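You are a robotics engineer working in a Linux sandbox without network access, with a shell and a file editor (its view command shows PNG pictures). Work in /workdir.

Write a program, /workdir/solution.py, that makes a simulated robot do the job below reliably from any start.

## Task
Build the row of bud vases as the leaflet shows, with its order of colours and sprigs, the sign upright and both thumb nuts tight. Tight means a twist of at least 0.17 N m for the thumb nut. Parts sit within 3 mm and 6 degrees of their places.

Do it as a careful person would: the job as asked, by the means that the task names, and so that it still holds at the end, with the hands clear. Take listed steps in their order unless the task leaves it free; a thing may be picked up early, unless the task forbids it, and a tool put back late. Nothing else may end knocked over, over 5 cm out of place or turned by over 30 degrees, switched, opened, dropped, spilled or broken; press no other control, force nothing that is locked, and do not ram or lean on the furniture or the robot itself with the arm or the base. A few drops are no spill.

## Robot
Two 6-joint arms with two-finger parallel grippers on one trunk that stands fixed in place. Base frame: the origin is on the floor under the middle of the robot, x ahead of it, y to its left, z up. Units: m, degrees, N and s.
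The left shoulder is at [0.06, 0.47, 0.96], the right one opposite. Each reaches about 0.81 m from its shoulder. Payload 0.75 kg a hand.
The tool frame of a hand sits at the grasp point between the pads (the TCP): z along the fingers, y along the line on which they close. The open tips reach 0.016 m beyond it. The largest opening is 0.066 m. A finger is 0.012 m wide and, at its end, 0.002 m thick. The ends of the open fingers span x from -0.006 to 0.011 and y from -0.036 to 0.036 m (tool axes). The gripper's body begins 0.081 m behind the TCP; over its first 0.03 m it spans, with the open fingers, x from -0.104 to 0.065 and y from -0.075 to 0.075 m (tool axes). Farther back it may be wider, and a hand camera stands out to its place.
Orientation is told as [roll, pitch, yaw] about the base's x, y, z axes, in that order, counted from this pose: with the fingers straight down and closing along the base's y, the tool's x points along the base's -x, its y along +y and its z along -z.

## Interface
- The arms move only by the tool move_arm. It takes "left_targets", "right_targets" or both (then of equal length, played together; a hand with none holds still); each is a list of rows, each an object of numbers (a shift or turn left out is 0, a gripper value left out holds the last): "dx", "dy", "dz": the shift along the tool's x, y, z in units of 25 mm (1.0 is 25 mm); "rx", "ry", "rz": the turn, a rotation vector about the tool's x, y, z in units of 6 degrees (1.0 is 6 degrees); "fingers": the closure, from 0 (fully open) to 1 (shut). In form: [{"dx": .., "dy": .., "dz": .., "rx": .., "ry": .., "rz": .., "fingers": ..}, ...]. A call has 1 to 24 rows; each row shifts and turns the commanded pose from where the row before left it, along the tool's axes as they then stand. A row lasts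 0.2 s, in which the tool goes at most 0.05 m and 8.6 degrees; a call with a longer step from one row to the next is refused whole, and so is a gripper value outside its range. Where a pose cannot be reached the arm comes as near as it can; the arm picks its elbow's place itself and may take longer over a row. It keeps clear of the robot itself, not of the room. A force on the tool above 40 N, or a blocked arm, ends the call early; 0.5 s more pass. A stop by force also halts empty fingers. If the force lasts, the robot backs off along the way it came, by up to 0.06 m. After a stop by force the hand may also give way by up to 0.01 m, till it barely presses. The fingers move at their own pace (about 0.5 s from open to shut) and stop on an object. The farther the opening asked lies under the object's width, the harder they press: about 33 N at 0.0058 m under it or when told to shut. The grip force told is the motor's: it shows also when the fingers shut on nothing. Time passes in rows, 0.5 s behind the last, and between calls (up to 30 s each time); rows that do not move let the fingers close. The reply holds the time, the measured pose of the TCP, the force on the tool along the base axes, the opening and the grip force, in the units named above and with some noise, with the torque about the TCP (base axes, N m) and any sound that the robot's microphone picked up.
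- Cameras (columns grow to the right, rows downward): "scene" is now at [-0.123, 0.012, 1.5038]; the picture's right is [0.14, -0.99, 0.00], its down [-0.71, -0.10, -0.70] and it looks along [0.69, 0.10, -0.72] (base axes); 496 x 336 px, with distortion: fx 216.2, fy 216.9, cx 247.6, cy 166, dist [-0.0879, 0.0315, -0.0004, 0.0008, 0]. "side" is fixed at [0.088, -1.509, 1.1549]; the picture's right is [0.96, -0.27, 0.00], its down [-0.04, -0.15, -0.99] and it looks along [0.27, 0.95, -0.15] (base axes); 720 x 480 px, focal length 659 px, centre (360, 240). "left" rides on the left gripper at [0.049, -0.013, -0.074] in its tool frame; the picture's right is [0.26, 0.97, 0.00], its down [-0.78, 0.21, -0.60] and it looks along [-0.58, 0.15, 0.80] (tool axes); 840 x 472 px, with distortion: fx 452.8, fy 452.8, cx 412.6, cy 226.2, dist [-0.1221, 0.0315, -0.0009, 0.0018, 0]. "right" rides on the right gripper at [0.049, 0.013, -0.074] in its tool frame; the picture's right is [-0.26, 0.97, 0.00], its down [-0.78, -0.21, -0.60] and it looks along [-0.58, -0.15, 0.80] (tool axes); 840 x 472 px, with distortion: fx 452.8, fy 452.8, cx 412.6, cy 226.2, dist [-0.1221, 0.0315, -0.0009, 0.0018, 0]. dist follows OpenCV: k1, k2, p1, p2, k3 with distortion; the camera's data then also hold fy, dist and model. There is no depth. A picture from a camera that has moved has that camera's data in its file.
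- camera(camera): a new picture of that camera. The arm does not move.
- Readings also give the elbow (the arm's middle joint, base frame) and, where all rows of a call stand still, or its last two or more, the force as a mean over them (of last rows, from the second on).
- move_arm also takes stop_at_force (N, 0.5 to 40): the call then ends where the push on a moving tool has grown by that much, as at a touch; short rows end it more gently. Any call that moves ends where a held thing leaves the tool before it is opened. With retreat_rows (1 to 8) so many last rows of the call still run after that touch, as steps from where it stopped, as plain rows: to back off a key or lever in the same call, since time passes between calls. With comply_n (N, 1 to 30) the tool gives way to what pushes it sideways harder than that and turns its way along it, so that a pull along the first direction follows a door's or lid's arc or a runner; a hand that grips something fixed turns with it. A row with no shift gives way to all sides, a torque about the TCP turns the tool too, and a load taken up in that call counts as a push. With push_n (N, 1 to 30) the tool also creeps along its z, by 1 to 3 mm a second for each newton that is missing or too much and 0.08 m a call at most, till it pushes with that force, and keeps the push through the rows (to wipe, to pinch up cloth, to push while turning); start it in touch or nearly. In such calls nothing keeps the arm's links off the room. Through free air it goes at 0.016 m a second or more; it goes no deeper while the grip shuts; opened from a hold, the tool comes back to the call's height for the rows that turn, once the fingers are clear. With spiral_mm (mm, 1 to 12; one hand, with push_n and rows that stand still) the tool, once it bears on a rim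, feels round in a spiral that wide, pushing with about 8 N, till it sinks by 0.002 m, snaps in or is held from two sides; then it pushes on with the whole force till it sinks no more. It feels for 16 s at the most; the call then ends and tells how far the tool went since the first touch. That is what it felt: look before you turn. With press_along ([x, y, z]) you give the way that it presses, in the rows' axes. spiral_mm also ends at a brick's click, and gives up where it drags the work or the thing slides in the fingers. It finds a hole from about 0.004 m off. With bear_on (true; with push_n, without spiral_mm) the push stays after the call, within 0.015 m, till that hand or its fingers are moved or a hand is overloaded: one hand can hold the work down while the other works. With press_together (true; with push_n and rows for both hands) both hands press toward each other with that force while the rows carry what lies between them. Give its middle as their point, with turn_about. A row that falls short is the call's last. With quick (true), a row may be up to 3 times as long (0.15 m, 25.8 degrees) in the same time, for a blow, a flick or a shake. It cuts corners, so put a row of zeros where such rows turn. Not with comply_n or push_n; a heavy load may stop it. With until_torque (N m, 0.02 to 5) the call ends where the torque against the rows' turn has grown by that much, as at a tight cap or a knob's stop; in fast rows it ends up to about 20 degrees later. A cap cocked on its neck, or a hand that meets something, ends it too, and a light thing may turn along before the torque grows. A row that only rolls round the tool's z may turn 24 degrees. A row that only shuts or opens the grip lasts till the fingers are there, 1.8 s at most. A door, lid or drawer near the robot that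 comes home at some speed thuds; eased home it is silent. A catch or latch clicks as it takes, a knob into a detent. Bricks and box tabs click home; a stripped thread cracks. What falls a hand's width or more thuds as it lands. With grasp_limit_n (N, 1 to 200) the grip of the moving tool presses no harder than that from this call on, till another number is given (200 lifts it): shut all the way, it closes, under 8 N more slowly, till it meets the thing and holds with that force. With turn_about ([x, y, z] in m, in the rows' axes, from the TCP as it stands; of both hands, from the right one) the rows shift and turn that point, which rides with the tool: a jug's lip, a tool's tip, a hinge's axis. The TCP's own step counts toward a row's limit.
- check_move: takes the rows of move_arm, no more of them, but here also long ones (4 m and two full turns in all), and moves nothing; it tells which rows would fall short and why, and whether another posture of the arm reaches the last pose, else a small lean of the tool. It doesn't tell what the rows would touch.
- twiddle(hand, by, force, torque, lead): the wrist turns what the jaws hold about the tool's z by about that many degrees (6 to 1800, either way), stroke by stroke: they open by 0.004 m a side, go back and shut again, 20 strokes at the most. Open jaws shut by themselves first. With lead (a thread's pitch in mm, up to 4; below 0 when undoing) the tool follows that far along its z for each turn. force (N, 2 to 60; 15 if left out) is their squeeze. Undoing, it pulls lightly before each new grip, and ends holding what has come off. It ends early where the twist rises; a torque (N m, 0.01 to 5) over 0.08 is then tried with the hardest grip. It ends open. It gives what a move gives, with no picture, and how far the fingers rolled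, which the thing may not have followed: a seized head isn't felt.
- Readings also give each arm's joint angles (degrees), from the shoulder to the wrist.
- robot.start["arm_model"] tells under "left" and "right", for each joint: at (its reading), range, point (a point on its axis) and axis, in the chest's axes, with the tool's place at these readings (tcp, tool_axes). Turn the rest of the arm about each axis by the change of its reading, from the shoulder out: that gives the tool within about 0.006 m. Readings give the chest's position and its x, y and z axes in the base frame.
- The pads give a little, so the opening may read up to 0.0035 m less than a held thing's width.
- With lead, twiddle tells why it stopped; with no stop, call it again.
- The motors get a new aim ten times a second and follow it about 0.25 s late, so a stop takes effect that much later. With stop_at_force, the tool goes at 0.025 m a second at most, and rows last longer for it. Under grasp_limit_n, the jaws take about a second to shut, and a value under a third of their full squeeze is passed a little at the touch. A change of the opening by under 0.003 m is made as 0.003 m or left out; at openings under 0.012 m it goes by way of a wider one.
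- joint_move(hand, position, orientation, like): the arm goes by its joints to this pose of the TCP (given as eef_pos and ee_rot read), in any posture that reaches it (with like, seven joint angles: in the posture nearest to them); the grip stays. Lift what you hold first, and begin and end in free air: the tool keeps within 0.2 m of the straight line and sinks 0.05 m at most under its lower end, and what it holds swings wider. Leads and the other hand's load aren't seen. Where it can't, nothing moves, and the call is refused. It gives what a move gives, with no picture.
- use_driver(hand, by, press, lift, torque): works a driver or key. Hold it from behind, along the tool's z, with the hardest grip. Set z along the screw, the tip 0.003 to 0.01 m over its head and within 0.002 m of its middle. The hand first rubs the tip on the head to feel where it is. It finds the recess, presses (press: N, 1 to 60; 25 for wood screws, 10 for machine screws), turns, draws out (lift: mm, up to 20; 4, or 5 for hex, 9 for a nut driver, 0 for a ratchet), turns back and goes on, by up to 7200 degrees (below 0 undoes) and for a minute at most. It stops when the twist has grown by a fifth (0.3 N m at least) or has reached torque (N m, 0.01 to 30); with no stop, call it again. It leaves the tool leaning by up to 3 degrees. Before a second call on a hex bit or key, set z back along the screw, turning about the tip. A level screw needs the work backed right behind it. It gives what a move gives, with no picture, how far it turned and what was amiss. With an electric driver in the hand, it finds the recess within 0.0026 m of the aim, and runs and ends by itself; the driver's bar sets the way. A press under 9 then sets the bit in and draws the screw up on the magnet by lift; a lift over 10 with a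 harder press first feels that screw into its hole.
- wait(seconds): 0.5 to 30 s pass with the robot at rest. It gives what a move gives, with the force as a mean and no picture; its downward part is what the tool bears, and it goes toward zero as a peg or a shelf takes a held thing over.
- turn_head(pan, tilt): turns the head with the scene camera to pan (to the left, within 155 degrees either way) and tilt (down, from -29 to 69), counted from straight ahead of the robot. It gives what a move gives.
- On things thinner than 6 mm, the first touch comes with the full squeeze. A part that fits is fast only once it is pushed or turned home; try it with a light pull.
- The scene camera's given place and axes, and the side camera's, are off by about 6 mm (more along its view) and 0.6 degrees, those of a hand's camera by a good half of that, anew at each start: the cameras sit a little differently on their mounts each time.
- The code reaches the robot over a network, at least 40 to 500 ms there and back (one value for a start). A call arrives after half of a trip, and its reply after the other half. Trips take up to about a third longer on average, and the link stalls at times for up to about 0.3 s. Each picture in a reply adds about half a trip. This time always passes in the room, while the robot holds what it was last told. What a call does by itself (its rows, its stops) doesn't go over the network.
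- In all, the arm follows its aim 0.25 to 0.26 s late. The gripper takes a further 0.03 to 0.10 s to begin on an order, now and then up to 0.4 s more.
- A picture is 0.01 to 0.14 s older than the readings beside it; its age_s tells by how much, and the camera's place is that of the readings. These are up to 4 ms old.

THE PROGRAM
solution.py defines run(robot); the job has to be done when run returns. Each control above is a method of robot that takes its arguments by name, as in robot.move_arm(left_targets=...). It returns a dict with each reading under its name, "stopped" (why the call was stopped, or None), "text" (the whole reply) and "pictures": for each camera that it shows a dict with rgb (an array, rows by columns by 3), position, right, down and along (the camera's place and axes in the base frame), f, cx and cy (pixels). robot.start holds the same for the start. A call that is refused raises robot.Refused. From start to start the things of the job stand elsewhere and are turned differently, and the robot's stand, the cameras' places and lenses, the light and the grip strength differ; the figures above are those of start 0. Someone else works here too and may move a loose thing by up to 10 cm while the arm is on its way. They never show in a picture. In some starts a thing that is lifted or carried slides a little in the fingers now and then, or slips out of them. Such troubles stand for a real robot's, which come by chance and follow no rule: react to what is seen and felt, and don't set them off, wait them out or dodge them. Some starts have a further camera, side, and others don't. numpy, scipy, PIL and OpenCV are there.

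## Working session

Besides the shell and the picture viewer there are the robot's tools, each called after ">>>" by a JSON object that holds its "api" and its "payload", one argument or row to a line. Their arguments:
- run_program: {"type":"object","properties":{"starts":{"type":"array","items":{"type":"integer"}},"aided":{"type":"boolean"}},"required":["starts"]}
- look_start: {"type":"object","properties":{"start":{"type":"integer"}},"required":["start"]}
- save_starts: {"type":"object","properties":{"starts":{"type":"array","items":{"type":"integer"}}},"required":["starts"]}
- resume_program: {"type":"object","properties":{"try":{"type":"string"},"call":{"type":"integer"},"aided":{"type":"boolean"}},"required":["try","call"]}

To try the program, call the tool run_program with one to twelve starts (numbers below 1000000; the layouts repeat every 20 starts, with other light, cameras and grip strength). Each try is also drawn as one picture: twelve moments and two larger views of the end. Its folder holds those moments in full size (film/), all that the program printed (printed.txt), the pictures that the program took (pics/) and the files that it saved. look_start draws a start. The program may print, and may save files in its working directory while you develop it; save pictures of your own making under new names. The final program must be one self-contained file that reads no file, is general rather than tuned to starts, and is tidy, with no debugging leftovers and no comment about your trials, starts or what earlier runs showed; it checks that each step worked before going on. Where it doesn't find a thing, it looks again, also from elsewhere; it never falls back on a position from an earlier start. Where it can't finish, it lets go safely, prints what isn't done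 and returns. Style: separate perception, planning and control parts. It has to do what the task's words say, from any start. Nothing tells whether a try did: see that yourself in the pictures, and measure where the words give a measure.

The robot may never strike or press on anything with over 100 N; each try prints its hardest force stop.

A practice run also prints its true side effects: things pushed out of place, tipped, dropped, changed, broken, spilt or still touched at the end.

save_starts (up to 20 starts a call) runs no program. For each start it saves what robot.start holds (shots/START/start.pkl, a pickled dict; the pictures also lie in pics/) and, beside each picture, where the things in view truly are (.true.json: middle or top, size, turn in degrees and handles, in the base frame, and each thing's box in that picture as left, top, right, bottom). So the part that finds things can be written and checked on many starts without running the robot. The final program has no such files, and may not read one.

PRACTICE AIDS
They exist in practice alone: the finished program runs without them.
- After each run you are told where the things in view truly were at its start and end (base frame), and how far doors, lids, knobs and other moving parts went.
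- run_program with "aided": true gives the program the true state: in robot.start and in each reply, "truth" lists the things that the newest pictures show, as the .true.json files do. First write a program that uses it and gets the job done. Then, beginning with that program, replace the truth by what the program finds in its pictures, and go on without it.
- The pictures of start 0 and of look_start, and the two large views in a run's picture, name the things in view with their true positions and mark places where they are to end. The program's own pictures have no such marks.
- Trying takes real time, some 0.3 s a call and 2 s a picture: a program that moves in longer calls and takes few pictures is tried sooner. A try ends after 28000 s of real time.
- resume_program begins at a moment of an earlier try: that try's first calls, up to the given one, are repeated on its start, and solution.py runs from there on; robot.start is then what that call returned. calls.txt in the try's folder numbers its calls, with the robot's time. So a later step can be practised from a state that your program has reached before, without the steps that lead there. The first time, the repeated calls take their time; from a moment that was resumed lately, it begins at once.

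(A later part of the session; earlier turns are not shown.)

>>> {"api": "run_program", "payload": {
  "starts": [152,153,154,155,156,157,158,159,160,161,162,163]
}}

```text
start 152: the program ran to its end; ended at 2101 s after 910 calls; force stops 0; side effects: none; picture: runs/034_start152/film.png
truly, at the start (base frame, m): vase stand base middle [0.448, 0.025, 0.761], turned -90.0 degrees; square post middle [0.483, -0.24, 0.799], turned -90.0 degrees; square post middle [0.483, -0.32, 0.799], turned -90.0 degrees; red bud vase middle [0.573, 0.28, 0.796], turned -90.0 degrees; money plant sprig middle [0.646, -0.233, 0.835], turned -90.0 degrees; orange bud vase middle [0.488, 0.28, 0.796], turned -40.0 degrees; yellow silk flower middle [0.571, -0.228, 0.824], turned -90.0 degrees; white bud vase middle [0.573, 0.345, 0.796], turned 10.0 degrees; money plant sprig middle [0.646, -0.293, 0.835], turned -90.0 degrees; green bud vase middle [0.488, 0.41, 0.796], turned 60.0 degrees; yellow silk flower middle [0.571, -0.288, 0.824], turned -90.0 degrees; blue bud vase middle [0.573, 0.41, 0.796], turned 110.0 degrees; money plant sprig middle [0.646, -0.353, 0.835], turned -90.0 degrees; purple bud vase middle [0.488, 0.345, 0.796], turned 160.0 degrees; yellow silk flower middle [0.571, -0.348, 0.824], turned -90.0 degrees; neck rail middle [0.578, 0.025, 0.768], turned -90.0 degrees
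truly, at the end (base frame, m): vase stand base middle [0.446, 0.024, 0.761], turned -90.0 degrees; square post middle [0.458, 0.202, 0.805], turned 89.0 degrees; square post middle [0.458, -0.153, 0.805], turned -91.0 degrees; red bud vase middle [0.458, 0.159, 0.811], turned -131.0 degrees; money plant sprig middle [0.464, -0.06, 0.856], turned -54.0 degrees; orange bud vase middle [0.459, 0.106, 0.811], turned -59.0 degrees; yellow silk flower middle [0.455, -0.11, 0.845], turned -70.0 degrees; white bud vase middle [0.458, 0.051, 0.811], turned -37.0 degrees; money plant sprig middle [0.464, 0.046, 0.856], turned -74.0 degrees; green bud vase middle [0.458, -0.003, 0.811], turned 46.0 degrees; yellow silk flower middle [0.46, -0.005, 0.845], turned 154.0 degrees; blue bud vase middle [0.457, -0.057, 0.811], turned 82.0 degrees; money plant sprig middle [0.455, 0.151, 0.856], turned -136.0 degrees; purple bud vase middle [0.458, -0.111, 0.811], turned 159.0 degrees; yellow silk flower middle [0.461, 0.105, 0.845], turned -167.0 degrees; neck rail middle [0.459, 0.023, 0.843], turned -90.0 degrees
start the left nut: not seen where expected: nut
a nut is tight: it took 0.22 N m
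a nut is tight: it took 0.24 N m
done

start 153: the program ran to its end; ended at 2023 s after 849 calls; force stops 0; side effects: none; picture: runs/034_start153/film.png
truly, at the start (base frame, m): vase stand base middle [0.457, 0.022, 0.761], turned -90.0 degrees; square post middle [0.492, -0.243, 0.799], turned -90.0 degrees; square post middle [0.492, -0.323, 0.799], turned -90.0 degrees; red bud vase middle [0.582, 0.277, 0.796], turned -90.0 degrees; money plant sprig middle [0.656, -0.235, 0.835], turned -90.0 degrees; orange bud vase middle [0.497, 0.277, 0.796], turned -40.0 degrees; yellow silk flower middle [0.58, -0.23, 0.824], turned -90.0 degrees; white bud vase middle [0.582, 0.342, 0.796], turned 10.0 degrees; money plant sprig middle [0.656, -0.295, 0.835], turned -90.0 degrees; green bud vase middle [0.497, 0.407, 0.796], turned 60.0 degrees; yellow silk flower middle [0.58, -0.29, 0.824], turned -90.0 degrees; blue bud vase middle [0.582, 0.407, 0.796], turned 110.0 degrees; money plant sprig middle [0.656, -0.355, 0.835], turned -90.0 degrees; purple bud vase middle [0.497, 0.342, 0.796], turned 160.0 degrees; yellow silk flower middle [0.58, -0.35, 0.824], turned -90.0 degrees; neck rail middle [0.587, 0.022, 0.768], turned -90.0 degrees
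truly, at the end (base frame, m): vase stand base middle [0.457, 0.021, 0.761], turned -90.0 degrees; square post middle [0.47, 0.198, 0.805], turned 87.0 degrees; square post middle [0.468, -0.156, 0.805], turned -93.0 degrees; red bud vase middle [0.47, 0.157, 0.811], turned -113.0 degrees; money plant sprig middle [0.462, -0.063, 0.856], turned 175.0 degrees; orange bud vase middle [0.47, 0.103, 0.811], turned -57.0 degrees; yellow silk flower middle [0.468, -0.116, 0.845], turned -68.0 degrees; white bud vase middle [0.469, 0.048, 0.811], turned -36.0 degrees; money plant sprig middle [0.463, 0.042, 0.856], turned -146.0 degrees; green bud vase middle [0.469, -0.006, 0.811], turned 51.0 degrees; yellow silk flower middle [0.472, -0.006, 0.845], turned 171.0 degrees; blue bud vase middle [0.469, -0.06, 0.811], turned 82.0 degrees; money plant sprig middle [0.467, 0.149, 0.856], turned -134.0 degrees; purple bud vase middle [0.468, -0.113, 0.811], turned -170.0 degrees; yellow silk flower middle [0.473, 0.102, 0.845], turned -174.0 degrees; neck rail middle [0.469, 0.021, 0.843], turned -90.0 degrees
a nut is tight: it took 0.24 N m
tighten the left nut: something holds the left hand up
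a nut is tight: it took 0.26 N m
done

start 154: the program ran to its end; ended at 2155 s after 883 calls; force stops 0; side effects: none; picture: runs/034_start154/film.png
truly, at the start (base frame, m): vase stand base middle [0.457, 0.022, 0.761], turned -90.0 degrees; square post middle [0.492, -0.243, 0.799], turned -90.0 degrees; square post middle [0.492, -0.323, 0.799], turned -90.0 degrees; red bud vase middle [0.582, 0.277, 0.796], turned -90.0 degrees; money plant sprig middle [0.656, -0.235, 0.835], turned -90.0 degrees; orange bud vase middle [0.497, 0.277, 0.796], turned -40.0 degrees; yellow silk flower middle [0.58, -0.231, 0.824], turned -90.0 degrees; white bud vase middle [0.582, 0.342, 0.796], turned 10.0 degrees; money plant sprig middle [0.656, -0.295, 0.835], turned -90.0 degrees; green bud vase middle [0.497, 0.407, 0.796], turned 60.0 degrees; yellow silk flower middle [0.58, -0.291, 0.824], turned -90.0 degrees; blue bud vase middle [0.582, 0.407, 0.796], turned 110.0 degrees; money plant sprig middle [0.656, -0.355, 0.835], turned -90.0 degrees; purple bud vase middle [0.497, 0.342, 0.796], turned 160.0 degrees; yellow silk flower middle [0.58, -0.351, 0.824], turned -90.0 degrees; neck rail middle [0.587, 0.022, 0.768], turned -90.0 degrees
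truly, at the end (base frame, m): vase stand base middle [0.458, 0.022, 0.761], turned -90.0 degrees; square post middle [0.47, 0.198, 0.805], turned 87.0 degrees; square post middle [0.469, -0.156, 0.805], turned -91.0 degrees; red bud vase middle [0.47, 0.157, 0.811], turned -133.0 degrees; money plant sprig middle [0.463, -0.062, 0.856], turned 173.0 degrees; orange bud vase middle [0.47, 0.103, 0.811], turned -59.0 degrees; yellow silk flower middle [0.471, -0.115, 0.845], turned -70.0 degrees; white bud vase middle [0.471, 0.048, 0.811], turned -36.0 degrees; money plant sprig middle [0.469, 0.04, 0.856], turned -132.0 degrees; green bud vase middle [0.47, -0.006, 0.811], turned 52.0 degrees; yellow silk flower middle [0.472, -0.008, 0.845], turned 163.0 degrees; blue bud vase middle [0.47, -0.059, 0.811], turned -7.0 degrees; money plant sprig middle [0.468, 0.149, 0.856], turned -127.0 degrees; purple bud vase middle [0.469, -0.114, 0.811], turned 44.0 degrees; yellow silk flower middle [0.472, 0.103, 0.845], turned -167.0 degrees; neck rail middle [0.47, 0.021, 0.843], turned -90.0 degrees
a nut is tight: it took 0.24 N m
a nut is tight: it took 0.26 N m
done

start 155: the program ran to its end; ended at 2260 s after 944 calls; force stops 0; side effects: none; picture: runs/034_start155/film.png
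truly, at the start (base frame, m): vase stand base middle [0.457, 0.022, 0.761], turned -90.0 degrees; square post middle [0.492, -0.243, 0.799], turned -90.0 degrees; square post middle [0.492, -0.323, 0.799], turned -90.0 degrees; red bud vase middle [0.582, 0.277, 0.796], turned -90.0 degrees; money plant sprig middle [0.656, -0.235, 0.835], turned -90.0 degrees; orange bud vase middle [0.497, 0.277, 0.796], turned -40.0 degrees; yellow silk flower middle [0.58, -0.231, 0.824], turned -90.0 degrees; white bud vase middle [0.582, 0.342, 0.796], turned 10.0 degrees; money plant sprig middle [0.656, -0.295, 0.835], turned -90.0 degrees; green bud vase middle [0.497, 0.407, 0.796], turned 60.0 degrees; yellow silk flower middle [0.58, -0.291, 0.824], turned -90.0 degrees; blue bud vase middle [0.582, 0.407, 0.796], turned 110.0 degrees; money plant sprig middle [0.656, -0.355, 0.835], turned -90.0 degrees; purple bud vase middle [0.497, 0.342, 0.796], turned 160.0 degrees; yellow silk flower middle [0.58, -0.351, 0.824], turned -90.0 degrees; neck rail middle [0.587, 0.022, 0.768], turned -90.0 degrees
truly, at the end (base frame, m): vase stand base middle [0.455, 0.021, 0.761], turned -90.0 degrees; square post middle [0.467, 0.199, 0.805], turned 89.0 degrees; square post middle [0.467, -0.156, 0.805], turned -92.0 degrees; red bud vase middle [0.468, 0.155, 0.811], turned -115.0 degrees; money plant sprig middle [0.474, -0.061, 0.856], turned -39.0 degrees; orange bud vase middle [0.468, 0.102, 0.811], turned -67.0 degrees; yellow silk flower middle [0.468, -0.115, 0.845], turned -70.0 degrees; white bud vase middle [0.468, 0.048, 0.811], turned -49.0 degrees; money plant sprig middle [0.472, 0.041, 0.856], turned -84.0 degrees; green bud vase middle [0.467, -0.006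, 0.811], turned -32.0 degrees; yellow silk flower middle [0.468, -0.009, 0.845], turned 154.0 degrees; blue bud vase middle [0.466, -0.059, 0.811], turned 3.0 degrees; money plant sprig middle [0.466, 0.148, 0.856], turned -139.0 degrees; purple bud vase middle [0.466, -0.113, 0.811], turned 40.0 degrees; yellow silk flower middle [0.465, 0.103, 0.845], turned -164.0 degrees; neck rail middle [0.468, 0.02, 0.843], turned -90.0 degrees
a nut is tight: it took 0.22 N m
a nut is tight: it took 0.22 N m
done

start 156: the program ran to its end; ended at 1974 s after 909 calls; force stops 0; side effects: none; picture: runs/034_start156/film.png
truly, at the start (base frame, m): vase stand base middle [0.449, 0.017, 0.761], turned -91.0 degrees; square post middle [0.481, -0.248, 0.799], turned -91.0 degrees; square post middle [0.479, -0.328, 0.799], turned -91.0 degrees; red bud vase middle [0.578, 0.27, 0.796], turned -91.0 degrees; money plant sprig middle [0.644, -0.243, 0.835], turned -91.0 degrees; orange bud vase middle [0.493, 0.272, 0.796], turned -41.0 degrees; yellow silk flower middle [0.568, -0.237, 0.824], turned -91.0 degrees; white bud vase middle [0.579, 0.335, 0.796], turned 9.0 degrees; money plant sprig middle [0.643, -0.303, 0.835], turned -91.0 degrees; green bud vase middle [0.495, 0.401, 0.796], turned 59.0 degrees; yellow silk flower middle [0.568, -0.297, 0.824], turned -91.0 degrees; blue bud vase middle [0.579, 0.4, 0.796], turned 109.0 degrees; money plant sprig middle [0.643, -0.363, 0.835], turned -91.0 degrees; purple bud vase middle [0.494, 0.336, 0.796], turned 159.0 degrees; yellow silk flower middle [0.567, -0.357, 0.824], turned -91.0 degrees; neck rail middle [0.579, 0.015, 0.768], turned -91.0 degrees
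truly, at the end (base frame, m): vase stand base middle [0.449, 0.018, 0.761], turned -91.0 degrees; square post middle [0.464, 0.196, 0.805], turned 88.0 degrees; square post middle [0.459, -0.159, 0.805], turned -93.0 degrees; red bud vase middle [0.463, 0.152, 0.811], turned -113.0 degrees; money plant sprig middle [0.462, -0.065, 0.856], turned -59.0 degrees; orange bud vase middle [0.462, 0.099, 0.811], turned -73.0 degrees; yellow silk flower middle [0.46, -0.114, 0.845], turned -66.0 degrees; white bud vase middle [0.461, 0.045, 0.811], turned -24.0 degrees; money plant sprig middle [0.461, 0.037, 0.856], turned -86.0 degrees; green bud vase middle [0.461, -0.01, 0.811], turned 50.0 degrees; yellow silk flower middle [0.463, -0.011, 0.845], turned 163.0 degrees; blue bud vase middle [0.461, -0.064, 0.811], turned 80.0 degrees; money plant sprig middle [0.459, 0.145, 0.856], turned -141.0 degrees; purple bud vase middle [0.459, -0.117, 0.811], turned -173.0 degrees; yellow silk flower middle [0.463, 0.096, 0.845], turned -173.0 degrees; neck rail middle [0.461, 0.018, 0.843], turned -91.0 degrees
a nut is tight: it took 0.24 N m
a nut is tight: it took 0.22 N m
done

start 157: the program ran to its end; ended at 1860 s after 746 calls; force stops 0; side effects: vr leaf0 is still touched; picture: runs/034_start157/film.png
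truly, at the start (base frame, m): vase stand base middle [0.441, 0.018, 0.761], turned -89.0 degrees; square post middle [0.48, -0.246, 0.799], turned -89.0 degrees; square post middle [0.481, -0.326, 0.799], turned -89.0 degrees; red bud vase middle [0.562, 0.275, 0.796], turned -89.0 degrees; money plant sprig middle [0.643, -0.236, 0.835], turned -89.0 degrees; orange bud vase middle [0.477, 0.274, 0.796], turned -39.0 degrees; yellow silk flower middle [0.567, -0.233, 0.824], turned -89.0 degrees; white bud vase middle [0.561, 0.34, 0.796], turned 11.0 degrees; money plant sprig middle [0.644, -0.296, 0.835], turned -89.0 degrees; green bud vase middle [0.475, 0.404, 0.796], turned 61.0 degrees; yellow silk flower middle [0.568, -0.293, 0.824], turned -89.0 degrees; blue bud vase middle [0.56, 0.405, 0.796], turned 111.0 degrees; money plant sprig middle [0.645, -0.356, 0.835], turned -89.0 degrees; purple bud vase middle [0.476, 0.339, 0.796], turned 161.0 degrees; yellow silk flower middle [0.569, -0.353, 0.824], turned -89.0 degrees; neck rail middle [0.571, 0.02, 0.768], turned -89.0 degrees
truly, at the end (base frame, m): vase stand base middle [0.439, 0.019, 0.761], turned -89.0 degrees; square post middle [0.449, 0.196, 0.805], turned 89.0 degrees; square post middle [0.454, -0.158, 0.805], turned -92.0 degrees; red bud vase middle [0.45, 0.154, 0.811], turned -110.0 degrees; money plant sprig middle [0.299, -0.509, 0.997], turned -160.0 degrees; orange bud vase middle [0.451, 0.099, 0.811], turned -57.0 degrees; yellow silk flower middle [0.567, -0.232, 0.824], turned -89.0 degrees; white bud vase middle [0.451, 0.046, 0.811], turned -36.0 degrees; money plant sprig middle [0.452, 0.041, 0.856], turned -134.0 degrees; green bud vase middle [0.452, -0.009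, 0.811], turned 59.0 degrees; yellow silk flower middle [0.567, -0.292, 0.824], turned -89.0 degrees; blue bud vase middle [0.452, -0.063, 0.811], turned 92.0 degrees; money plant sprig middle [0.444, 0.148, 0.856], turned -135.0 degrees; purple bud vase middle [0.453, -0.117, 0.811], turned -168.0 degrees; yellow silk flower middle [0.568, -0.352, 0.824], turned -89.0 degrees; neck rail middle [0.452, 0.018, 0.843], turned -89.0 degrees
a nut is tight: it took 0.24 N m
a nut is tight: it took 0.26 N m
place the money plant sprig: the left hand did not get where it was sent
place the money plant sprig: the left hand did not get where it was sent
place the money plant sprig: the left hand did not get where it was sent
place the money plant sprig: the left hand did not get where it was sent
place the money plant sprig: the left hand did not get where it was sent
place the money plant sprig: the left hand did not get where it was sent
place the money plant sprig: the left hand did not get where it was sent
place the money plant sprig: the left hand did not get where it was sent
place the money plant sprig: the left hand did not get where it was sent
standing clear: the left hand did not get where it was sent
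standing clear: the left hand did not get where it was sent
NOT DONE: place the money plant sprig; place the flower sprig; place the flower sprig; place the flower sprig; check the whole

start 158: the program ran to its end; ended at 2015 s after 925 calls; force stops 0; side effects: none; picture: runs/034_start158/film.png
truly, at the start (base frame, m): vase stand base middle [0.457, 0.022, 0.761], turned -90.0 degrees; square post middle [0.492, -0.243, 0.799], turned -90.0 degrees; square post middle [0.492, -0.323, 0.799], turned -90.0 degrees; red bud vase middle [0.582, 0.277, 0.796], turned -90.0 degrees; money plant sprig middle [0.656, -0.235, 0.835], turned -90.0 degrees; orange bud vase middle [0.497, 0.277, 0.796], turned -40.0 degrees; yellow silk flower middle [0.58, -0.23, 0.824], turned -90.0 degrees; white bud vase middle [0.582, 0.342, 0.796], turned 10.0 degrees; money plant sprig middle [0.656, -0.295, 0.835], turned -90.0 degrees; green bud vase middle [0.497, 0.407, 0.796], turned 60.0 degrees; yellow silk flower middle [0.58, -0.29, 0.824], turned -90.0 degrees; blue bud vase middle [0.582, 0.407, 0.796], turned 110.0 degrees; money plant sprig middle [0.656, -0.355, 0.835], turned -90.0 degrees; purple bud vase middle [0.497, 0.342, 0.796], turned 160.0 degrees; yellow silk flower middle [0.58, -0.35, 0.824], turned -90.0 degrees; neck rail middle [0.587, 0.022, 0.768], turned -90.0 degrees
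truly, at the end (base frame, m): vase stand base middle [0.456, 0.022, 0.761], turned -90.0 degrees; square post middle [0.469, 0.199, 0.805], turned 87.0 degrees; square post middle [0.468, -0.155, 0.805], turned -93.0 degrees; red bud vase middle [0.469, 0.157, 0.811], turned -134.0 degrees; money plant sprig middle [0.472, -0.065, 0.856], turned -54.0 degrees; orange bud vase middle [0.468, 0.103, 0.811], turned -68.0 degrees; yellow silk flower middle [0.467, -0.111, 0.845], turned -70.0 degrees; white bud vase middle [0.469, 0.049, 0.811], turned -36.0 degrees; money plant sprig middle [0.474, 0.043, 0.856], turned -77.0 degrees; green bud vase middle [0.468, -0.005, 0.811], turned -36.0 degrees; yellow silk flower middle [0.47, -0.006, 0.845], turned 159.0 degrees; blue bud vase middle [0.467, -0.059, 0.811], turned 18.0 degrees; money plant sprig middle [0.468, 0.15, 0.856], turned -130.0 degrees; purple bud vase middle [0.468, -0.114, 0.811], turned 41.0 degrees; yellow silk flower middle [0.471, 0.102, 0.845], turned -167.0 degrees; neck rail middle [0.469, 0.021, 0.843], turned -90.0 degrees
a nut is tight: it took 0.18 N m
a nut is tight: it took 0.22 N m
done

start 159: the program ran to its end; ended at 2051 s after 930 calls; force stops 0; side effects: none; picture: runs/034_start159/film.png
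truly, at the start (base frame, m): vase stand base middle [0.457, 0.022, 0.761], turned -90.0 degrees; square post middle [0.492, -0.243, 0.799], turned -90.0 degrees; square post middle [0.492, -0.323, 0.799], turned -90.0 degrees; red bud vase middle [0.582, 0.277, 0.796], turned -90.0 degrees; money plant sprig middle [0.656, -0.235, 0.835], turned -90.0 degrees; orange bud vase middle [0.497, 0.277, 0.796], turned -40.0 degrees; yellow silk flower middle [0.58, -0.231, 0.824], turned -90.0 degrees; white bud vase middle [0.582, 0.342, 0.796], turned 10.0 degrees; money plant sprig middle [0.656, -0.295, 0.835], turned -90.0 degrees; green bud vase middle [0.497, 0.407, 0.796], turned 60.0 degrees; yellow silk flower middle [0.58, -0.291, 0.824], turned -90.0 degrees; blue bud vase middle [0.582, 0.407, 0.796], turned 110.0 degrees; money plant sprig middle [0.656, -0.355, 0.835], turned -90.0 degrees; purple bud vase middle [0.497, 0.342, 0.796], turned 160.0 degrees; yellow silk flower middle [0.58, -0.351, 0.824], turned -90.0 degrees; neck rail middle [0.587, 0.022, 0.768], turned -90.0 degrees
truly, at the end (base frame, m): vase stand base middle [0.457, 0.021, 0.761], turned -90.0 degrees; square post middle [0.469, 0.198, 0.805], turned 87.0 degrees; square post middle [0.468, -0.156, 0.805], turned -91.0 degrees; red bud vase middle [0.469, 0.157, 0.811], turned -133.0 degrees; money plant sprig middle [0.471, -0.061, 0.856], turned -56.0 degrees; orange bud vase middle [0.469, 0.101, 0.811], turned -69.0 degrees; yellow silk flower middle [0.47, -0.117, 0.845], turned -73.0 degrees; white bud vase middle [0.468, 0.049, 0.811], turned -36.0 degrees; money plant sprig middle [0.467, 0.046, 0.856], turned -87.0 degrees; green bud vase middle [0.468, -0.005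, 0.811], turned -32.0 degrees; yellow silk flower middle [0.469, -0.008, 0.845], turned 162.0 degrees; blue bud vase middle [0.468, -0.061, 0.811], turned 12.0 degrees; money plant sprig middle [0.467, 0.15, 0.856], turned -140.0 degrees; purple bud vase middle [0.468, -0.114, 0.811], turned 34.0 degrees; yellow silk flower middle [0.471, 0.102, 0.845], turned -174.0 degrees; neck rail middle [0.469, 0.021, 0.843], turned -90.0 degrees
a nut is tight: it took 0.24 N m
tighten the left nut: something holds the left hand up
a nut is tight: it took 0.26 N m
done

start 160: the program ran to its end; ended at 1745 s after 766 calls; force stops 1, the hardest at 51 N; side effects: none; picture: runs/034_start160/film.png
truly, at the start (base frame, m): vase stand base middle [0.457, 0.022, 0.761], turned -90.0 degrees; square post middle [0.492, -0.243, 0.799], turned -90.0 degrees; square post middle [0.492, -0.323, 0.799], turned -90.0 degrees; red bud vase middle [0.582, 0.277, 0.796], turned -90.0 degrees; money plant sprig middle [0.656, -0.235, 0.835], turned -90.0 degrees; orange bud vase middle [0.497, 0.277, 0.796], turned -40.0 degrees; yellow silk flower middle [0.58, -0.23, 0.824], turned -90.0 degrees; white bud vase middle [0.582, 0.342, 0.796], turned 10.0 degrees; money plant sprig middle [0.656, -0.295, 0.835], turned -90.0 degrees; green bud vase middle [0.497, 0.407, 0.796], turned 60.0 degrees; yellow silk flower middle [0.58, -0.29, 0.824], turned -90.0 degrees; blue bud vase middle [0.582, 0.407, 0.796], turned 110.0 degrees; money plant sprig middle [0.656, -0.355, 0.835], turned -90.0 degrees; purple bud vase middle [0.497, 0.342, 0.796], turned 160.0 degrees; yellow silk flower middle [0.58, -0.35, 0.824], turned -90.0 degrees; neck rail middle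 [0.587, 0.022, 0.768], turned -90.0 degrees
truly, at the end (base frame, m): vase stand base middle [0.458, 0.023, 0.761], turned -90.0 degrees; square post middle [0.47, 0.2, 0.805], turned 88.0 degrees; square post middle [0.47, -0.155, 0.805], turned -92.0 degrees; red bud vase middle [0.47, 0.158, 0.811], turned -135.0 degrees; money plant sprig middle [0.657, -0.235, 0.835], turned -95.0 degrees; orange bud vase middle [0.471, 0.103, 0.811], turned -57.0 degrees; yellow silk flower middle [0.581, -0.23, 0.824], turned -90.0 degrees; white bud vase middle [0.47, 0.049, 0.811], turned -36.0 degrees; money plant sprig middle [0.476, 0.045, 0.856], turned -78.0 degrees; green bud vase middle [0.47, -0.005, 0.811], turned 46.0 degrees; yellow silk flower middle [0.582, -0.29, 0.824], turned -90.0 degrees; blue bud vase middle [0.47, -0.057, 0.811], turned 80.0 degrees; money plant sprig middle [0.468, 0.15, 0.856], turned -130.0 degrees; purple bud vase middle [0.471, -0.112, 0.811], turned -171.0 degrees; yellow silk flower middle [0.582, -0.35, 0.824], turned -90.0 degrees; neck rail middle [0.469, 0.022, 0.843], turned -90.0 degrees
a nut is tight: it took 0.26 N m
a nut is tight: it took 0.26 N m
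place the money plant sprig: the left hand did not get where it was sent
place the money plant sprig: the left hand did not get where it was sent
place the money plant sprig: the left hand did not get where it was sent
place the money plant sprig: the left hand did not get where it was sent
place the money plant sprig: the left hand did not get where it was sent
place the money plant sprig: the left hand did not get where it was sent
place the money plant sprig: the left hand did not get where it was sent
place the money plant sprig: the left hand did not get where it was sent
place the money plant sprig: stopped in row 3 (left hand): the force on the tool passed its limit at 51 N (the readings are from after the stop)
NOT DONE: place the money plant sprig; place the flower sprig; place the flower sprig; place the flower sprig; check the whole

start 161: the program ran to its end; ended at 1857 s after 807 calls; force stops 0; side effects: vr leaf0 is still touched; picture: runs/034_start161/film.png
truly, at the start (base frame, m): vase stand base middle [0.457, 0.022, 0.761], turned -90.0 degrees; square post middle [0.492, -0.243, 0.799], turned -90.0 degrees; square post middle [0.492, -0.323, 0.799], turned -90.0 degrees; red bud vase middle [0.582, 0.277, 0.796], turned -90.0 degrees; money plant sprig middle [0.656, -0.235, 0.835], turned -90.0 degrees; orange bud vase middle [0.497, 0.277, 0.796], turned -40.0 degrees; yellow silk flower middle [0.58, -0.231, 0.824], turned -90.0 degrees; white bud vase middle [0.582, 0.342, 0.796], turned 10.0 degrees; money plant sprig middle [0.656, -0.295, 0.835], turned -90.0 degrees; green bud vase middle [0.497, 0.407, 0.796], turned 60.0 degrees; yellow silk flower middle [0.58, -0.291, 0.824], turned -90.0 degrees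; blue bud vase middle [0.582, 0.407, 0.796], turned 110.0 degrees; money plant sprig middle [0.656, -0.355, 0.835], turned -90.0 degrees; purple bud vase middle [0.497, 0.342, 0.796], turned 160.0 degrees; yellow silk flower middle [0.58, -0.351, 0.824], turned -90.0 degrees; neck rail middle [0.587, 0.022, 0.768], turned -90.0 degrees
truly, at the end (base frame, m): vase stand base middle [0.456, 0.022, 0.761], turned -90.0 degrees; square post middle [0.468, 0.199, 0.805], turned 88.0 degrees; square post middle [0.468, -0.155, 0.805], turned -93.0 degrees; red bud vase middle [0.467, 0.157, 0.811], turned -131.0 degrees; money plant sprig middle [0.298, -0.512, 0.995], turned -165.0 degrees; orange bud vase middle [0.467, 0.103, 0.811], turned -63.0 degrees; yellow silk flower middle [0.579, -0.23, 0.824], turned -90.0 degrees; white bud vase middle [0.467, 0.049, 0.811], turned -36.0 degrees; money plant sprig middle [0.464, 0.041, 0.856], turned -133.0 degrees; green bud vase middle [0.467, -0.004, 0.811], turned -35.0 degrees; yellow silk flower middle [0.579, -0.29, 0.824], turned -90.0 degrees; blue bud vase middle [0.467, -0.059, 0.811], turned 19.0 degrees; money plant sprig middle [0.466, 0.15, 0.856], turned -135.0 degrees; purple bud vase middle [0.468, -0.113, 0.811], turned 41.0 degrees; yellow silk flower middle [0.579, -0.35, 0.824], turned -90.0 degrees; neck rail middle [0.468, 0.021, 0.843], turned -90.0 degrees
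place the orange vase: stopped in row 6 (left hand): the held thing left the tool
a nut is tight: it took 0.22 N m
a nut is tight: it took 0.24 N m
place the money plant sprig: the left hand did not get where it was sent
place the money plant sprig: the left hand did not get where it was sent
place the money plant sprig: the left hand did not get where it was sent
place the money plant sprig: the left hand did not get where it was sent
place the money plant sprig: the left hand did not get where it was sent
place the money plant sprig: the left hand did not get where it was sent
place the money plant sprig: the left hand did not get where it was sent
place the money plant sprig: the left hand did not get where it was sent
place the money plant sprig: the left hand did not get where it was sent
standing clear: the left hand did not get where it was sent
standing clear: the left hand did not get where it was sent
NOT DONE: place the money plant sprig; place the flower sprig; place the flower sprig; place the flower sprig; check the whole

start 162: the program ran to its end; ended at 2207 s after 1025 calls; force stops 0; side effects: none; picture: runs/034_start162/film.png
truly, at the start (base frame, m): vase stand base middle [0.457, 0.022, 0.761], turned -90.0 degrees; square post middle [0.492, -0.243, 0.799], turned -90.0 degrees; square post middle [0.492, -0.323, 0.799], turned -90.0 degrees; red bud vase middle [0.582, 0.277, 0.796], turned -90.0 degrees; money plant sprig middle [0.656, -0.235, 0.835], turned -90.0 degrees; orange bud vase middle [0.497, 0.277, 0.796], turned -40.0 degrees; yellow silk flower middle [0.58, -0.23, 0.824], turned -90.0 degrees; white bud vase middle [0.582, 0.342, 0.796], turned 10.0 degrees; money plant sprig middle [0.656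, -0.295, 0.835], turned -90.0 degrees; green bud vase middle [0.497, 0.407, 0.796], turned 60.0 degrees; yellow silk flower middle [0.58, -0.29, 0.824], turned -90.0 degrees; blue bud vase middle [0.582, 0.407, 0.796], turned 110.0 degrees; money plant sprig middle [0.656, -0.355, 0.835], turned -90.0 degrees; purple bud vase middle [0.497, 0.342, 0.796], turned 160.0 degrees; yellow silk flower middle [0.58, -0.35, 0.824], turned -90.0 degrees; neck rail middle [0.587, 0.022, 0.768], turned -90.0 degrees
truly, at the end (base frame, m): vase stand base middle [0.456, 0.022, 0.761], turned -90.0 degrees; square post middle [0.469, 0.199, 0.805], turned 88.0 degrees; square post middle [0.468, -0.155, 0.805], turned -92.0 degrees; red bud vase middle [0.469, 0.157, 0.811], turned -122.0 degrees; money plant sprig middle [0.466, -0.064, 0.856], turned -160.0 degrees; orange bud vase middle [0.468, 0.103, 0.811], turned -73.0 degrees; yellow silk flower middle [0.466, -0.115, 0.845], turned -64.0 degrees; white bud vase middle [0.468, 0.049, 0.811], turned -21.0 degrees; money plant sprig middle [0.465, 0.041, 0.856], turned -136.0 degrees; green bud vase middle [0.468, -0.005, 0.811], turned 49.0 degrees; yellow silk flower middle [0.468, -0.008, 0.845], turned 171.0 degrees; blue bud vase middle [0.468, -0.059, 0.811], turned 83.0 degrees; money plant sprig middle [0.467, 0.15, 0.856], turned -133.0 degrees; purple bud vase middle [0.467, -0.113, 0.811], turned -171.0 degrees; yellow silk flower middle [0.471, 0.102, 0.845], turned -168.0 degrees; neck rail middle [0.469, 0.021, 0.843], turned -90.0 degrees
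place the blue vase: stopped in row 4 (left hand): the held thing left the tool
a nut is tight: it took 0.24 N m
a nut is tight: it took 0.2 N m
done

start 163: the program ran to its end; ended at 2221 s after 846 calls; force stops 0; side effects: none; picture: runs/034_start163/film.png
truly, at the start (base frame, m): vase stand base middle [0.457, 0.022, 0.761], turned -90.0 degrees; square post middle [0.492, -0.243, 0.799], turned -90.0 degrees; square post middle [0.492, -0.323, 0.799], turned -90.0 degrees; red bud vase middle [0.582, 0.277, 0.796], turned -90.0 degrees; money plant sprig middle [0.656, -0.235, 0.835], turned -90.0 degrees; orange bud vase middle [0.497, 0.277, 0.796], turned -40.0 degrees; yellow silk flower middle [0.58, -0.231, 0.824], turned -90.0 degrees; white bud vase middle [0.582, 0.342, 0.796], turned 10.0 degrees; money plant sprig middle [0.656, -0.295, 0.835], turned -90.0 degrees; green bud vase middle [0.497, 0.407, 0.796], turned 60.0 degrees; yellow silk flower middle [0.58, -0.291, 0.824], turned -90.0 degrees; blue bud vase middle [0.582, 0.407, 0.796], turned 110.0 degrees; money plant sprig middle [0.656, -0.355, 0.835], turned -90.0 degrees; purple bud vase middle [0.497, 0.342, 0.796], turned 160.0 degrees; yellow silk flower middle [0.58, -0.351, 0.824], turned -90.0 degrees; neck rail middle [0.587, 0.022, 0.768], turned -90.0 degrees
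truly, at the end (base frame, m): vase stand base middle [0.455, 0.024, 0.761], turned -90.0 degrees; square post middle [0.467, 0.201, 0.805], turned 89.0 degrees; square post middle [0.468, -0.154, 0.805], turned -92.0 degrees; red bud vase middle [0.466, 0.159, 0.811], turned -134.0 degrees; money plant sprig middle [0.472, -0.064, 0.856], turned -59.0 degrees; orange bud vase middle [0.467, 0.104, 0.811], turned -55.0 degrees; yellow silk flower middle [0.467, -0.114, 0.845], turned -69.0 degrees; white bud vase middle [0.467, 0.05, 0.811], turned -35.0 degrees; money plant sprig middle [0.471, 0.046, 0.856], turned -89.0 degrees; green bud vase middle [0.467, -0.003, 0.811], turned 47.0 degrees; yellow silk flower middle [0.47, -0.003, 0.845], turned 161.0 degrees; blue bud vase middle [0.467, -0.057, 0.811], turned 19.0 degrees; money plant sprig middle [0.464, 0.151, 0.856], turned -130.0 degrees; purple bud vase middle [0.467, -0.111, 0.811], turned 40.0 degrees; yellow silk flower middle [0.469, 0.105, 0.845], turned -167.0 degrees; neck rail middle [0.467, 0.023, 0.843], turned -90.0 degrees
a nut is tight: it took 0.26 N m
a nut is tight: it took 0.24 N m
done
```

```bash
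cd /workdir; for s in 157 160 161; do grep -nE -A14 '^== s5' runs/034_start$s/log.txt | cut -c1-230; done; cat src/k_scout.py
```

```text
413:== s5 call 699 t 1681.2
414-money plant sprig right tilt 50 (-0.2 -1.0 108.0) (635.2 -234.8 749.1) 
415-  v171 #705 r 
416-  v172 #709 r 
417-  v173 #711 r 
418-   hold 0.0034 (1.0 0.3 0.2)(-0.1 -0.1 0.0) sprig:65,88,77 vase:8,9,50
419-  v174 #713 r 
420-   hold 0.0034 (1.0 0.3 0.2)(-0.1 -0.1 -0.1) sprig:67,76,81 vase:0,0,50
421-  v175 #717 r 
422-   hold 0.0034 (0.9 0.3 0.3)(-0.1 -0.2 -0.0) sprig:67,89,75 vase:0,0,50
423-#720 move_arm None {'the right forearm leant on something, up to 4 N': ''}
424-#721 move_arm None {'the right forearm leant on something, up to 4 N': ''}
425-SETBACK place the money plant sprig the left hand did not get where it was sent 721
426-== x721 call 721 t 1751.8
427-SETBACK place the money plant sprig the left hand did not get where it was sent 725
394:== s5 call 681 t 1499.7
395-money plant sprig right tilt 50 (-0.2 -1.0 108.0) (651.4 -229.6 745.3) 
396-  v162 #686 r 
397-  v163 #690 r 
398-  v164 #694 r 
399-   hold 0.0036 (0.7 -0.1 0.7)(0.2 -0.1 -0.1) sprig:56,88,60 vase:0,0,50
400-  v165 #696 r 
401-   hold 0.0036 (0.6 -0.1 0.8)(0.2 -0.1 -0.1) sprig:56,75,64 vase:0,0,50
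402-  v166 #700 r 
403-   hold 0.0036 (0.5 -0.2 0.9)(0.2 -0.2 -0.1) sprig:57,83,73 vase:0,0,50
404-SETBACK place the money plant sprig the left hand did not get where it was sent 704
405-== x704 call 704 t 1564.4
406-SETBACK place the money plant sprig the left hand did not get where it was sent 708
407-== x708 call 708 t 1574.3
408-SETBACK place the money plant sprig the left hand did not get where it was sent 710
418:== s5 call 753 t 1675.4
419-money plant sprig right tilt 50 (-0.2 -1.0 108.0) (650.1 -232.4 749.9) 
420-  v176 #760 r rail:29,38,50
421-  v177 #764 r 
422-  v178 #771 r 
423-   hold 0.0036 (1.3 -0.3 1.0)(0.2 0.3 -0.2) sprig:57,90,83 vase:11,90,50
424-  v179 #773 r 
425-   hold 0.0036 (1.3 -0.3 1.0)(0.2 0.2 -0.2) sprig:57,88,88 vase:0,0,50
426-  v180 #777 r 
427-   hold 0.0036 (1.2 -0.3 1.1)(0.1 0.2 -0.2) sprig:57,90,90 vase:0,0,50
428-SETBACK place the money plant sprig the left hand did not get where it was sent 781
429-== x781 call 781 t 1752.5
430-SETBACK place the money plant sprig the left hand did not get where it was sent 785
431-== x785 call 785 t 1763.1
432-SETBACK place the money plant sprig the left hand did not get where it was sent 787
# =====================================================================================
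# Skills: taking the cameras to where things can be seen
# =====================================================================================

class Scout:
    # Target on the tray in mm, distance in m, swing and tilt in degrees and opening in mm, for the
    # left hand. The postures differ enough to tell the errors of the arm's joints apart.
    SURVEY = ((-10, 310, 0.38, 0, 0, 66), (-50, 310, 0.32, 35, 15, 66), (-30, 130, 0.30, -25, 0, 66),
              (-68, -20, 0.26, 10, 30, 45), (-68, 120, 0.22, 45, 10, 45))

    def __init__(self, link, world, planner, arms):
        self.link, self.world, self.planner, self.arms = link, world, planner, arms
        self.eyes = Eyes(link, world)
        self.cleared = set()  # parts that were missed in this step, and yet were in their places

    def park(self, hand):
        rest = pose(hand.shoulder + (0.26, 0.04 * SIDES[hand.side], 0.06), FINGERS_DOWN)
        if length(rest[:3, 3] - hand.position) > 0.05:
            self.arms[hand].travel(rest, 0.04)

    def use(self, hand):
        """The arm of a hand, with the other one out of its way."""
        self.park(self.world.other(hand))
        return self.arms[hand]

    def survey(self):
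        """Finds the tray and the parts on it, and calibrates both arms against them."""
        blank = self.world.state()
        for pan, shift in ((0, 0), (8, 35), (-8, -35), (15, 70)):
            view = self._find_tray(pan)
            if self.world.tray.located:
                self.eyes.find(view, self.world.base, upright=True)
                self.eyes.expect_in_racks()
                if all(self._calibrate(hand, shift) for hand in self.arms):
                    return
            self.world.restore(blank)
        raise Setback("the pictures of the tray do not agree")

    def _find_tray(self, pan):
        for hand in self.arms:
            self.park(hand)
        self.link.call("turn_head", pan=pan, tilt=48)
        return self.eyes.find_tray()

    def _calibrate(self, hand, shift):
        world, arm, sign, agreements = self.world, self.use(hand), SIDES[hand.side], []
        for x, y, distance, swing, tilt, opening in self.SURVEY:
            target = world.tray.at(x, sign * (y - shift), 25)[:3, 3]
            arm.travel(self.planner.viewpoint(hand, target, distance, sign * swing, tilt), 0.04, opening * MM)
            view = self.eyes.look(hand, at_fingers=True)
            agreements.append(view.agreement())
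            for part in (world.base, world.rail, *(world.vases if sign > 0 else world.nuts)):
                if agreements[-1] > 0.6 and (not part.located or view.evidence[part].refutes):
                    part.located = False
                    self.eyes.find(view, part, upright=True)
        log("agreements", np.round(agreements, 2))
        return min(np.median(agreements[-3:]), agreements[-1]) > 0.6

    def view(self, hand, target, distance, swing=0, tilt=20):
        self.arms[hand].travel(self.planner.viewpoint(hand, target, distance, swing, tilt), 0.03,
                               None if self.world.held_by(hand) else FULL_OPENING)
        return self.eyes.track(hand)

    def nearest_hand(self, target):
        hand = min(self.arms, key=lambda hand: length(target - hand.shoulder)
                   + bool(self.world.held_by(hand)))
        self.use(hand)
        return hand

    def require(self, view, *parts):
        """Gives up as lost the named parts that a view does not confirm, and any that it refutes."""
        lost = [part for part in self.world.parts if part in view.evidence
                and not part.held and not view.evidence[part].confirms
                and (part in parts or (view.evidence[part].refutes and part not in self.cleared))]
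        lost = [part for part in lost if not view.refit(part, rockings(part), pose(part.position))]
        if lost:
            log("LOST", [(part.name, view.evidence[part]) for part in lost])
            for part in lost:
                part.located = False
            raise Setback("not seen where expected: " + ", ".join(part.name for part in lost))

    def find_lost(self):
        if self.world.lost() and not self._tray_in_place():
            self._find_tray(0)
            if not self._tray_in_place():
                raise Setback("the tray is not where it is thought to be")
        for part in self.world.lost():
            self.find(part)

    def _tray_in_place(self):
        ends = [self.world.tray.at(-20, y, 25)[:3, 3] for y in (-300, 300)]
        return max(self.view(self.nearest_hand(end), end, 0.38, 0, 0).agreement() for end in ends) > 0.55

    def find(self, part):
        """Looks for a part about where it was last, then all over the tray and the table before it."""
        tray, former = self.world.tray, (part.parent, part.local)
        spots = list(carry(tray.pose, lattice((-0.14, 0.05), around(0.36, 0.18), (0,))))
        if part.parent is not None:
            last = np.r_[part.middle[:2], tray.position[2]]
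            spots = [last, last] + sorted(spots, key=lambda spot: length(spot - last))
        for spot, swing in zip(spots, itertools.cycle((0, 40, -30))):
            view = self.view(self.nearest_hand(spot), spot, 0.32, swing, 0)
            if spot is spots[0] and former[0] is not None:
                self.world.put(part, *former, rockings(part)[0], pose(part.position))
                view.fit([part])
                if view.evidence[part].convinces and self.examine(part):
                    self.cleared.add(part)
                    return
                part.located = False
            if self.eyes.find(view, part) and self.examine(part):
                return
            part.located = False
        raise Setback(f"the {part.name} is nowhere to be seen")

    def examine(self, part):
        """Looks at a part closely from three sides; tells whether it is really there."""
        views, loose = [], part.parent is self.world.tray and self.world.riders(part) == [part]
        for still, swing in zip(self.world.stills, (-35, 35, 0)):
            middle = part.middle
            self.world.unsettle(part, sliding(2.5, 3) if loose else sliding(0.4, 0.4), pose(middle))
            view = self.view(self.nearest_hand(middle), middle, 0.17 + part.shape.size / 2, swing, 10)
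            if view.evidence[part].edges < 0.65:
                view.refit(part, (sliding(3, 4), *rockings(part), spread(5, 8)), pose(middle), 0.12)
            if view.evidence[part].refutes:
                return False
            view.freeze(still)
            views.append(view)
        if loose:
            self.eyes.decide(views, part)
        log("examined", part.name, d6(difference(part.pose, np.eye(4))), [(e.samples, round(e.edges, 2), round(e.colour, 2), round(v.overlap(part), 2)) for v in views for e in [v.evidence[part]]])
        views = [view for view in views if view.evidence[part].samples >= 25]
        return (any(view.evidence[part].convinces for view in views)
                and all(view.evidence[part].confirms for view in views)
                and (not loose or np.mean([view.merit(part) for view in views]) > 0.78))
```

```bash
cd /workdir && cat src/j_control.py
```

```text
# =====================================================================================
# Control: the link to the robot, and moves of its soft arms
# =====================================================================================

class Setback(Exception):
    """A step did not work out; the text says what was seen or felt."""


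class Link:
    """Passes calls to the robot and keeps the world model's hands in step with the replies."""

    def __init__(self, robot, world):
        self.robot, self.world, self.readings = robot, world, {}
        self._take(robot.start)
        self.mounts = {}
        for side in SIDES:
            picture = Picture(self.robot.camera(camera=side)["pictures"][side])
            self.mounts[side] = inverse(self.told_pose(side)) @ picture.told_pose

    def call(self, name, **arguments):
        try:
            return self._take(getattr(self.robot, name)(**arguments))
        except self.robot.Refused as refusal:
            raise Setback(f"{name} was refused: {refusal}") from refusal

    def picture(self, camera):
        picture = Picture(self.robot.camera(camera=camera)["pictures"][camera])
        if camera in SIDES:
            hand = self.world.hands[camera]
            hand.read(picture.told_pose @ inverse(self.mounts[camera]), hand.opening)
        else:
            self.world.head.local = picture.told_pose
        return picture

    def told_pose(self, side):
        turn = Rotation.from_euler("xyz", self.readings[f"{side}_ee_rot"], degrees=True)
        return pose(self.readings[f"{side}_eef_pos"], turn.as_matrix() @ FINGERS_DOWN)

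    def _take(self, reply):
        self.readings.update({key: value for key, value in reply.items() if key != "pictures"})
        for side, hand in self.world.hands.items():
            hand.read(self.told_pose(side), self.readings[f"{side}_grip_width"])
        return reply


class Lead:
    """How far each joint must be aimed past its goal against sag and friction, learnt as it moves."""

    # Degrees for each joint: fixed, for a N m of load, for the way it moves, and for both together.
    USUAL = np.array([[0, 0, 0.28, 0], [0, -0.13, 0.2, 0.06], [0, -0.14, 0.38, 0],
                      [0, -0.3, 0.12, 0], [0, -0.5, 0.12, 0], [0, 0, 0.28, 0]])
    DOUBT = np.array([[0.05, 0, 0.06, 0], [0.15, 0.02, 0.1, 0.01], [0.15, 0.03, 0.1, 0.01],
                      [0.05, 0.2, 0.05, 0.1], [0.05, 0.2, 0.05, 0.1], [0.1, 0, 0.1, 0]])

    def __init__(self):
        self.weights = self.USUAL.copy()
        self.covariances = np.array([np.diag(row ** 2) for row in self.DOUBT])

    def predict(self, loads, senses):
        return (self.weights * self._terms(loads, senses)).sum(1) * DEG

    def learn(self, loads, senses, misses, noise):
        self.loosen(0.03)
        for k in np.flatnonzero(senses):
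            terms = self._terms(loads, senses)[k]
            share = self.covariances[k] @ terms
            gain = share / (terms @ share + noise ** 2)
            self.weights[k] += gain * np.clip(misses[k] / DEG, -0.8, 0.8)
            self.covariances[k] -= np.outer(gain, share)

    def loosen(self, degrees):
        self.covariances[:, 0, 0] += degrees ** 2

    @staticmethod
    def _terms(loads, senses):
        return np.c_[np.ones(6), loads, senses, senses * np.abs(loads)]


class Arm:
    STIFFNESS = np.array([43, 265, 227, 78, 60, 10.4])  # N m for a radian
    ROW_UNITS = spread(25, 6)
    ROW_GRAIN = spread(0.1, 0.1)
    ROW_KEYS = ("dx", "dy", "dz", "rx", "ry", "rz")
    ROWS_A_CALL = 24

    def __init__(self, link, planner, hand):
        self.link, self.planner, self.hand, self.side = link, planner, hand, hand.side
        self.aim = link.told_pose(self.side)
        self.aim_known = False
        self.lead = Lead()

    @property
    def angles(self):
        return self.hand.chain.angles

    @property
    def squeeze(self):
        return self.link.readings[f"{self.side}_grasp_force"]

    @property
    def twist(self):
        """The torque with which the wrist turns forward, its own friction included."""
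        return -float(self.link.readings[f"{self.side}_wrist_torque"] @ self.hand.pose[:3, 2])

    def travel(self, goal, margin=0.02, opening=None):
        if not self.aim_known:
            self.take_aim()
        path = None if goal is None else self.planner.route(self.hand, goal, margin)
        if path is None:
            raise Setback(f"the {self.side} hand has no clear way")
        self.follow(path, opening)
        if length(goal[:3, 3] - self.hand.position) > 0.025:
            raise Setback(f"the {self.side} hand did not get where it was sent")

    def slide(self, goal, step=0.01, **options):
        self.follow(self.planner.straight(self.hand, self.hand.pose, goal, step), **options)

    def settle(self, goal, tolerance, points=(PAD,), tries=6):
        """Nudges the hand till points given in its axes are within tolerance of their places."""
        far_misses = 0
        for _ in range(tries):
            misses = carry(goal, points) - carry(self.hand.pose, points)
            if np.linalg.norm(misses * (1, 1, 0.6), axis=1).max() < tolerance:
                return
            self.slide(goal)
            far_misses = far_misses + 1 if length(goal[:3, 3] - self.hand.position) > 4 * MM else 0
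            if far_misses == 3:
                raise Setback(f"something holds the {self.side} hand up")

    def follow(self, path, opening=None, push=None):
        """Drives through true joint angles; push, a force on the work, marks a move in touch."""
        aims, last, senses = [], self.angles, np.zeros(6)
        for angles in path:
            steps = angles - last
            moved = np.abs(steps) > 0.04 * DEG
            senses, last = np.where(moved, np.sign(steps), senses), np.where(moved, angles, last)
            aims.append(self._aim_for(angles, senses, push))
        self._send(aims + aims[-1:], opening, len(aims) // 2)
        if push is None:
            noise = 0.13 + 0.05 * np.abs(steps).max() / DEG
            self.lead.learn(self.hand.loads, senses, path[-1] - self.angles, noise)

    def roll(self, angle, pace, torque=None):
        """Turns the wrist alone, by at most pace a row; tells whether the torque ended the turn."""
        options = {} if torque is None else {"until_torque": torque}
        count = int(abs(angle) / pace) + 1
        step = round(angle / count / DEG, 1) * DEG
        rows = [{"rz": step / self.ROW_UNITS[5]}] * count
        self.aim = self.aim @ level_pose(0, 0, 0, step * count)
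        return self._play(rows, **options)

    def press(self, force):
        self.slide(shifted(self.hand.pose, -Z * 0.5 * MM), push=-Z * force)

    def set_fingers(self, opening, force=None):
        """First aims so that the hand stays where it is and presses on nothing."""
        options = {} if force is None else {"grasp_limit_n": force}
        self._send([self._aim_for(self.angles)] * (4 if force is None else 7), opening, 2, **options)

    def take_aim(self):
        """Rows count on from the robot's own aim, which only a move to a named pose tells."""
        aim = self._aim_for(self.angles)
        turn = Rotation.from_matrix(aim[:3, :3] @ FINGERS_DOWN).as_euler("xyz", degrees=True)
        self.link.call("joint_move", hand=self.side, position=aim[:3, 3].tolist(),
                       orientation=turn.tolist(), like=self.link.readings[f"{self.side}_joint angles"])
        self.aim, self.aim_known = aim, True

    def _aim_for(self, angles, senses=np.zeros(6), push=None):
        chain = Chain(angles)
        loads = Chain(angles - self.hand.errors[:6]).loads()
        lead = self.lead.predict(loads, senses)
        if push is not None:
            lead += push @ chain.jacobian(carry(chain.tool, PAD))[:3] / self.STIFFNESS
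        return shifted(Chain(angles - self.hand.misreading(loads) + lead).tool, self.hand.shoulder)

    def _send(self, aims, opening=None, opening_row=0, **options):
        rows = []
        for aim in aims:
            start, gap = self.aim, difference(aim, self.aim)
            count = int(max(length(gap[:3]) / 0.048, length(gap[3:]) / (8.2 * DEG))) + 1
            for k in range(count):
                step = difference(inverse(self.aim) @ blend(start, aim, (k + 1) / count), np.eye(4))
                step = np.rint(step / self.ROW_GRAIN) * self.ROW_GRAIN
                rows.append(dict(zip(self.ROW_KEYS, (step / self.ROW_UNITS).round(7).tolist())))
                self.aim = self.aim @ displaced(np.eye(4), step)
        if opening is not None:
            rows[opening_row]["fingers"] = float(np.clip(1 - opening / FULL_OPENING, 0, 1))
        for first in range(0, len(rows), self.ROWS_A_CALL):
            self._play(rows[first:first + self.ROWS_A_CALL], **options)

    def _play(self, rows, **options):
        """Tells whether the torque asked for ended the rows; any other stop is a setback."""
        stopped = self.link.call("move_arm", **{f"{self.side}_targets": rows}, **options)["stopped"]
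        if stopped:
            self.aim, self.aim_known = self._aim_for(self.angles), False
            if "torque grew" not in stopped:
                raise Setback(stopped.split(";")[0])
        return bool(stopped)
```

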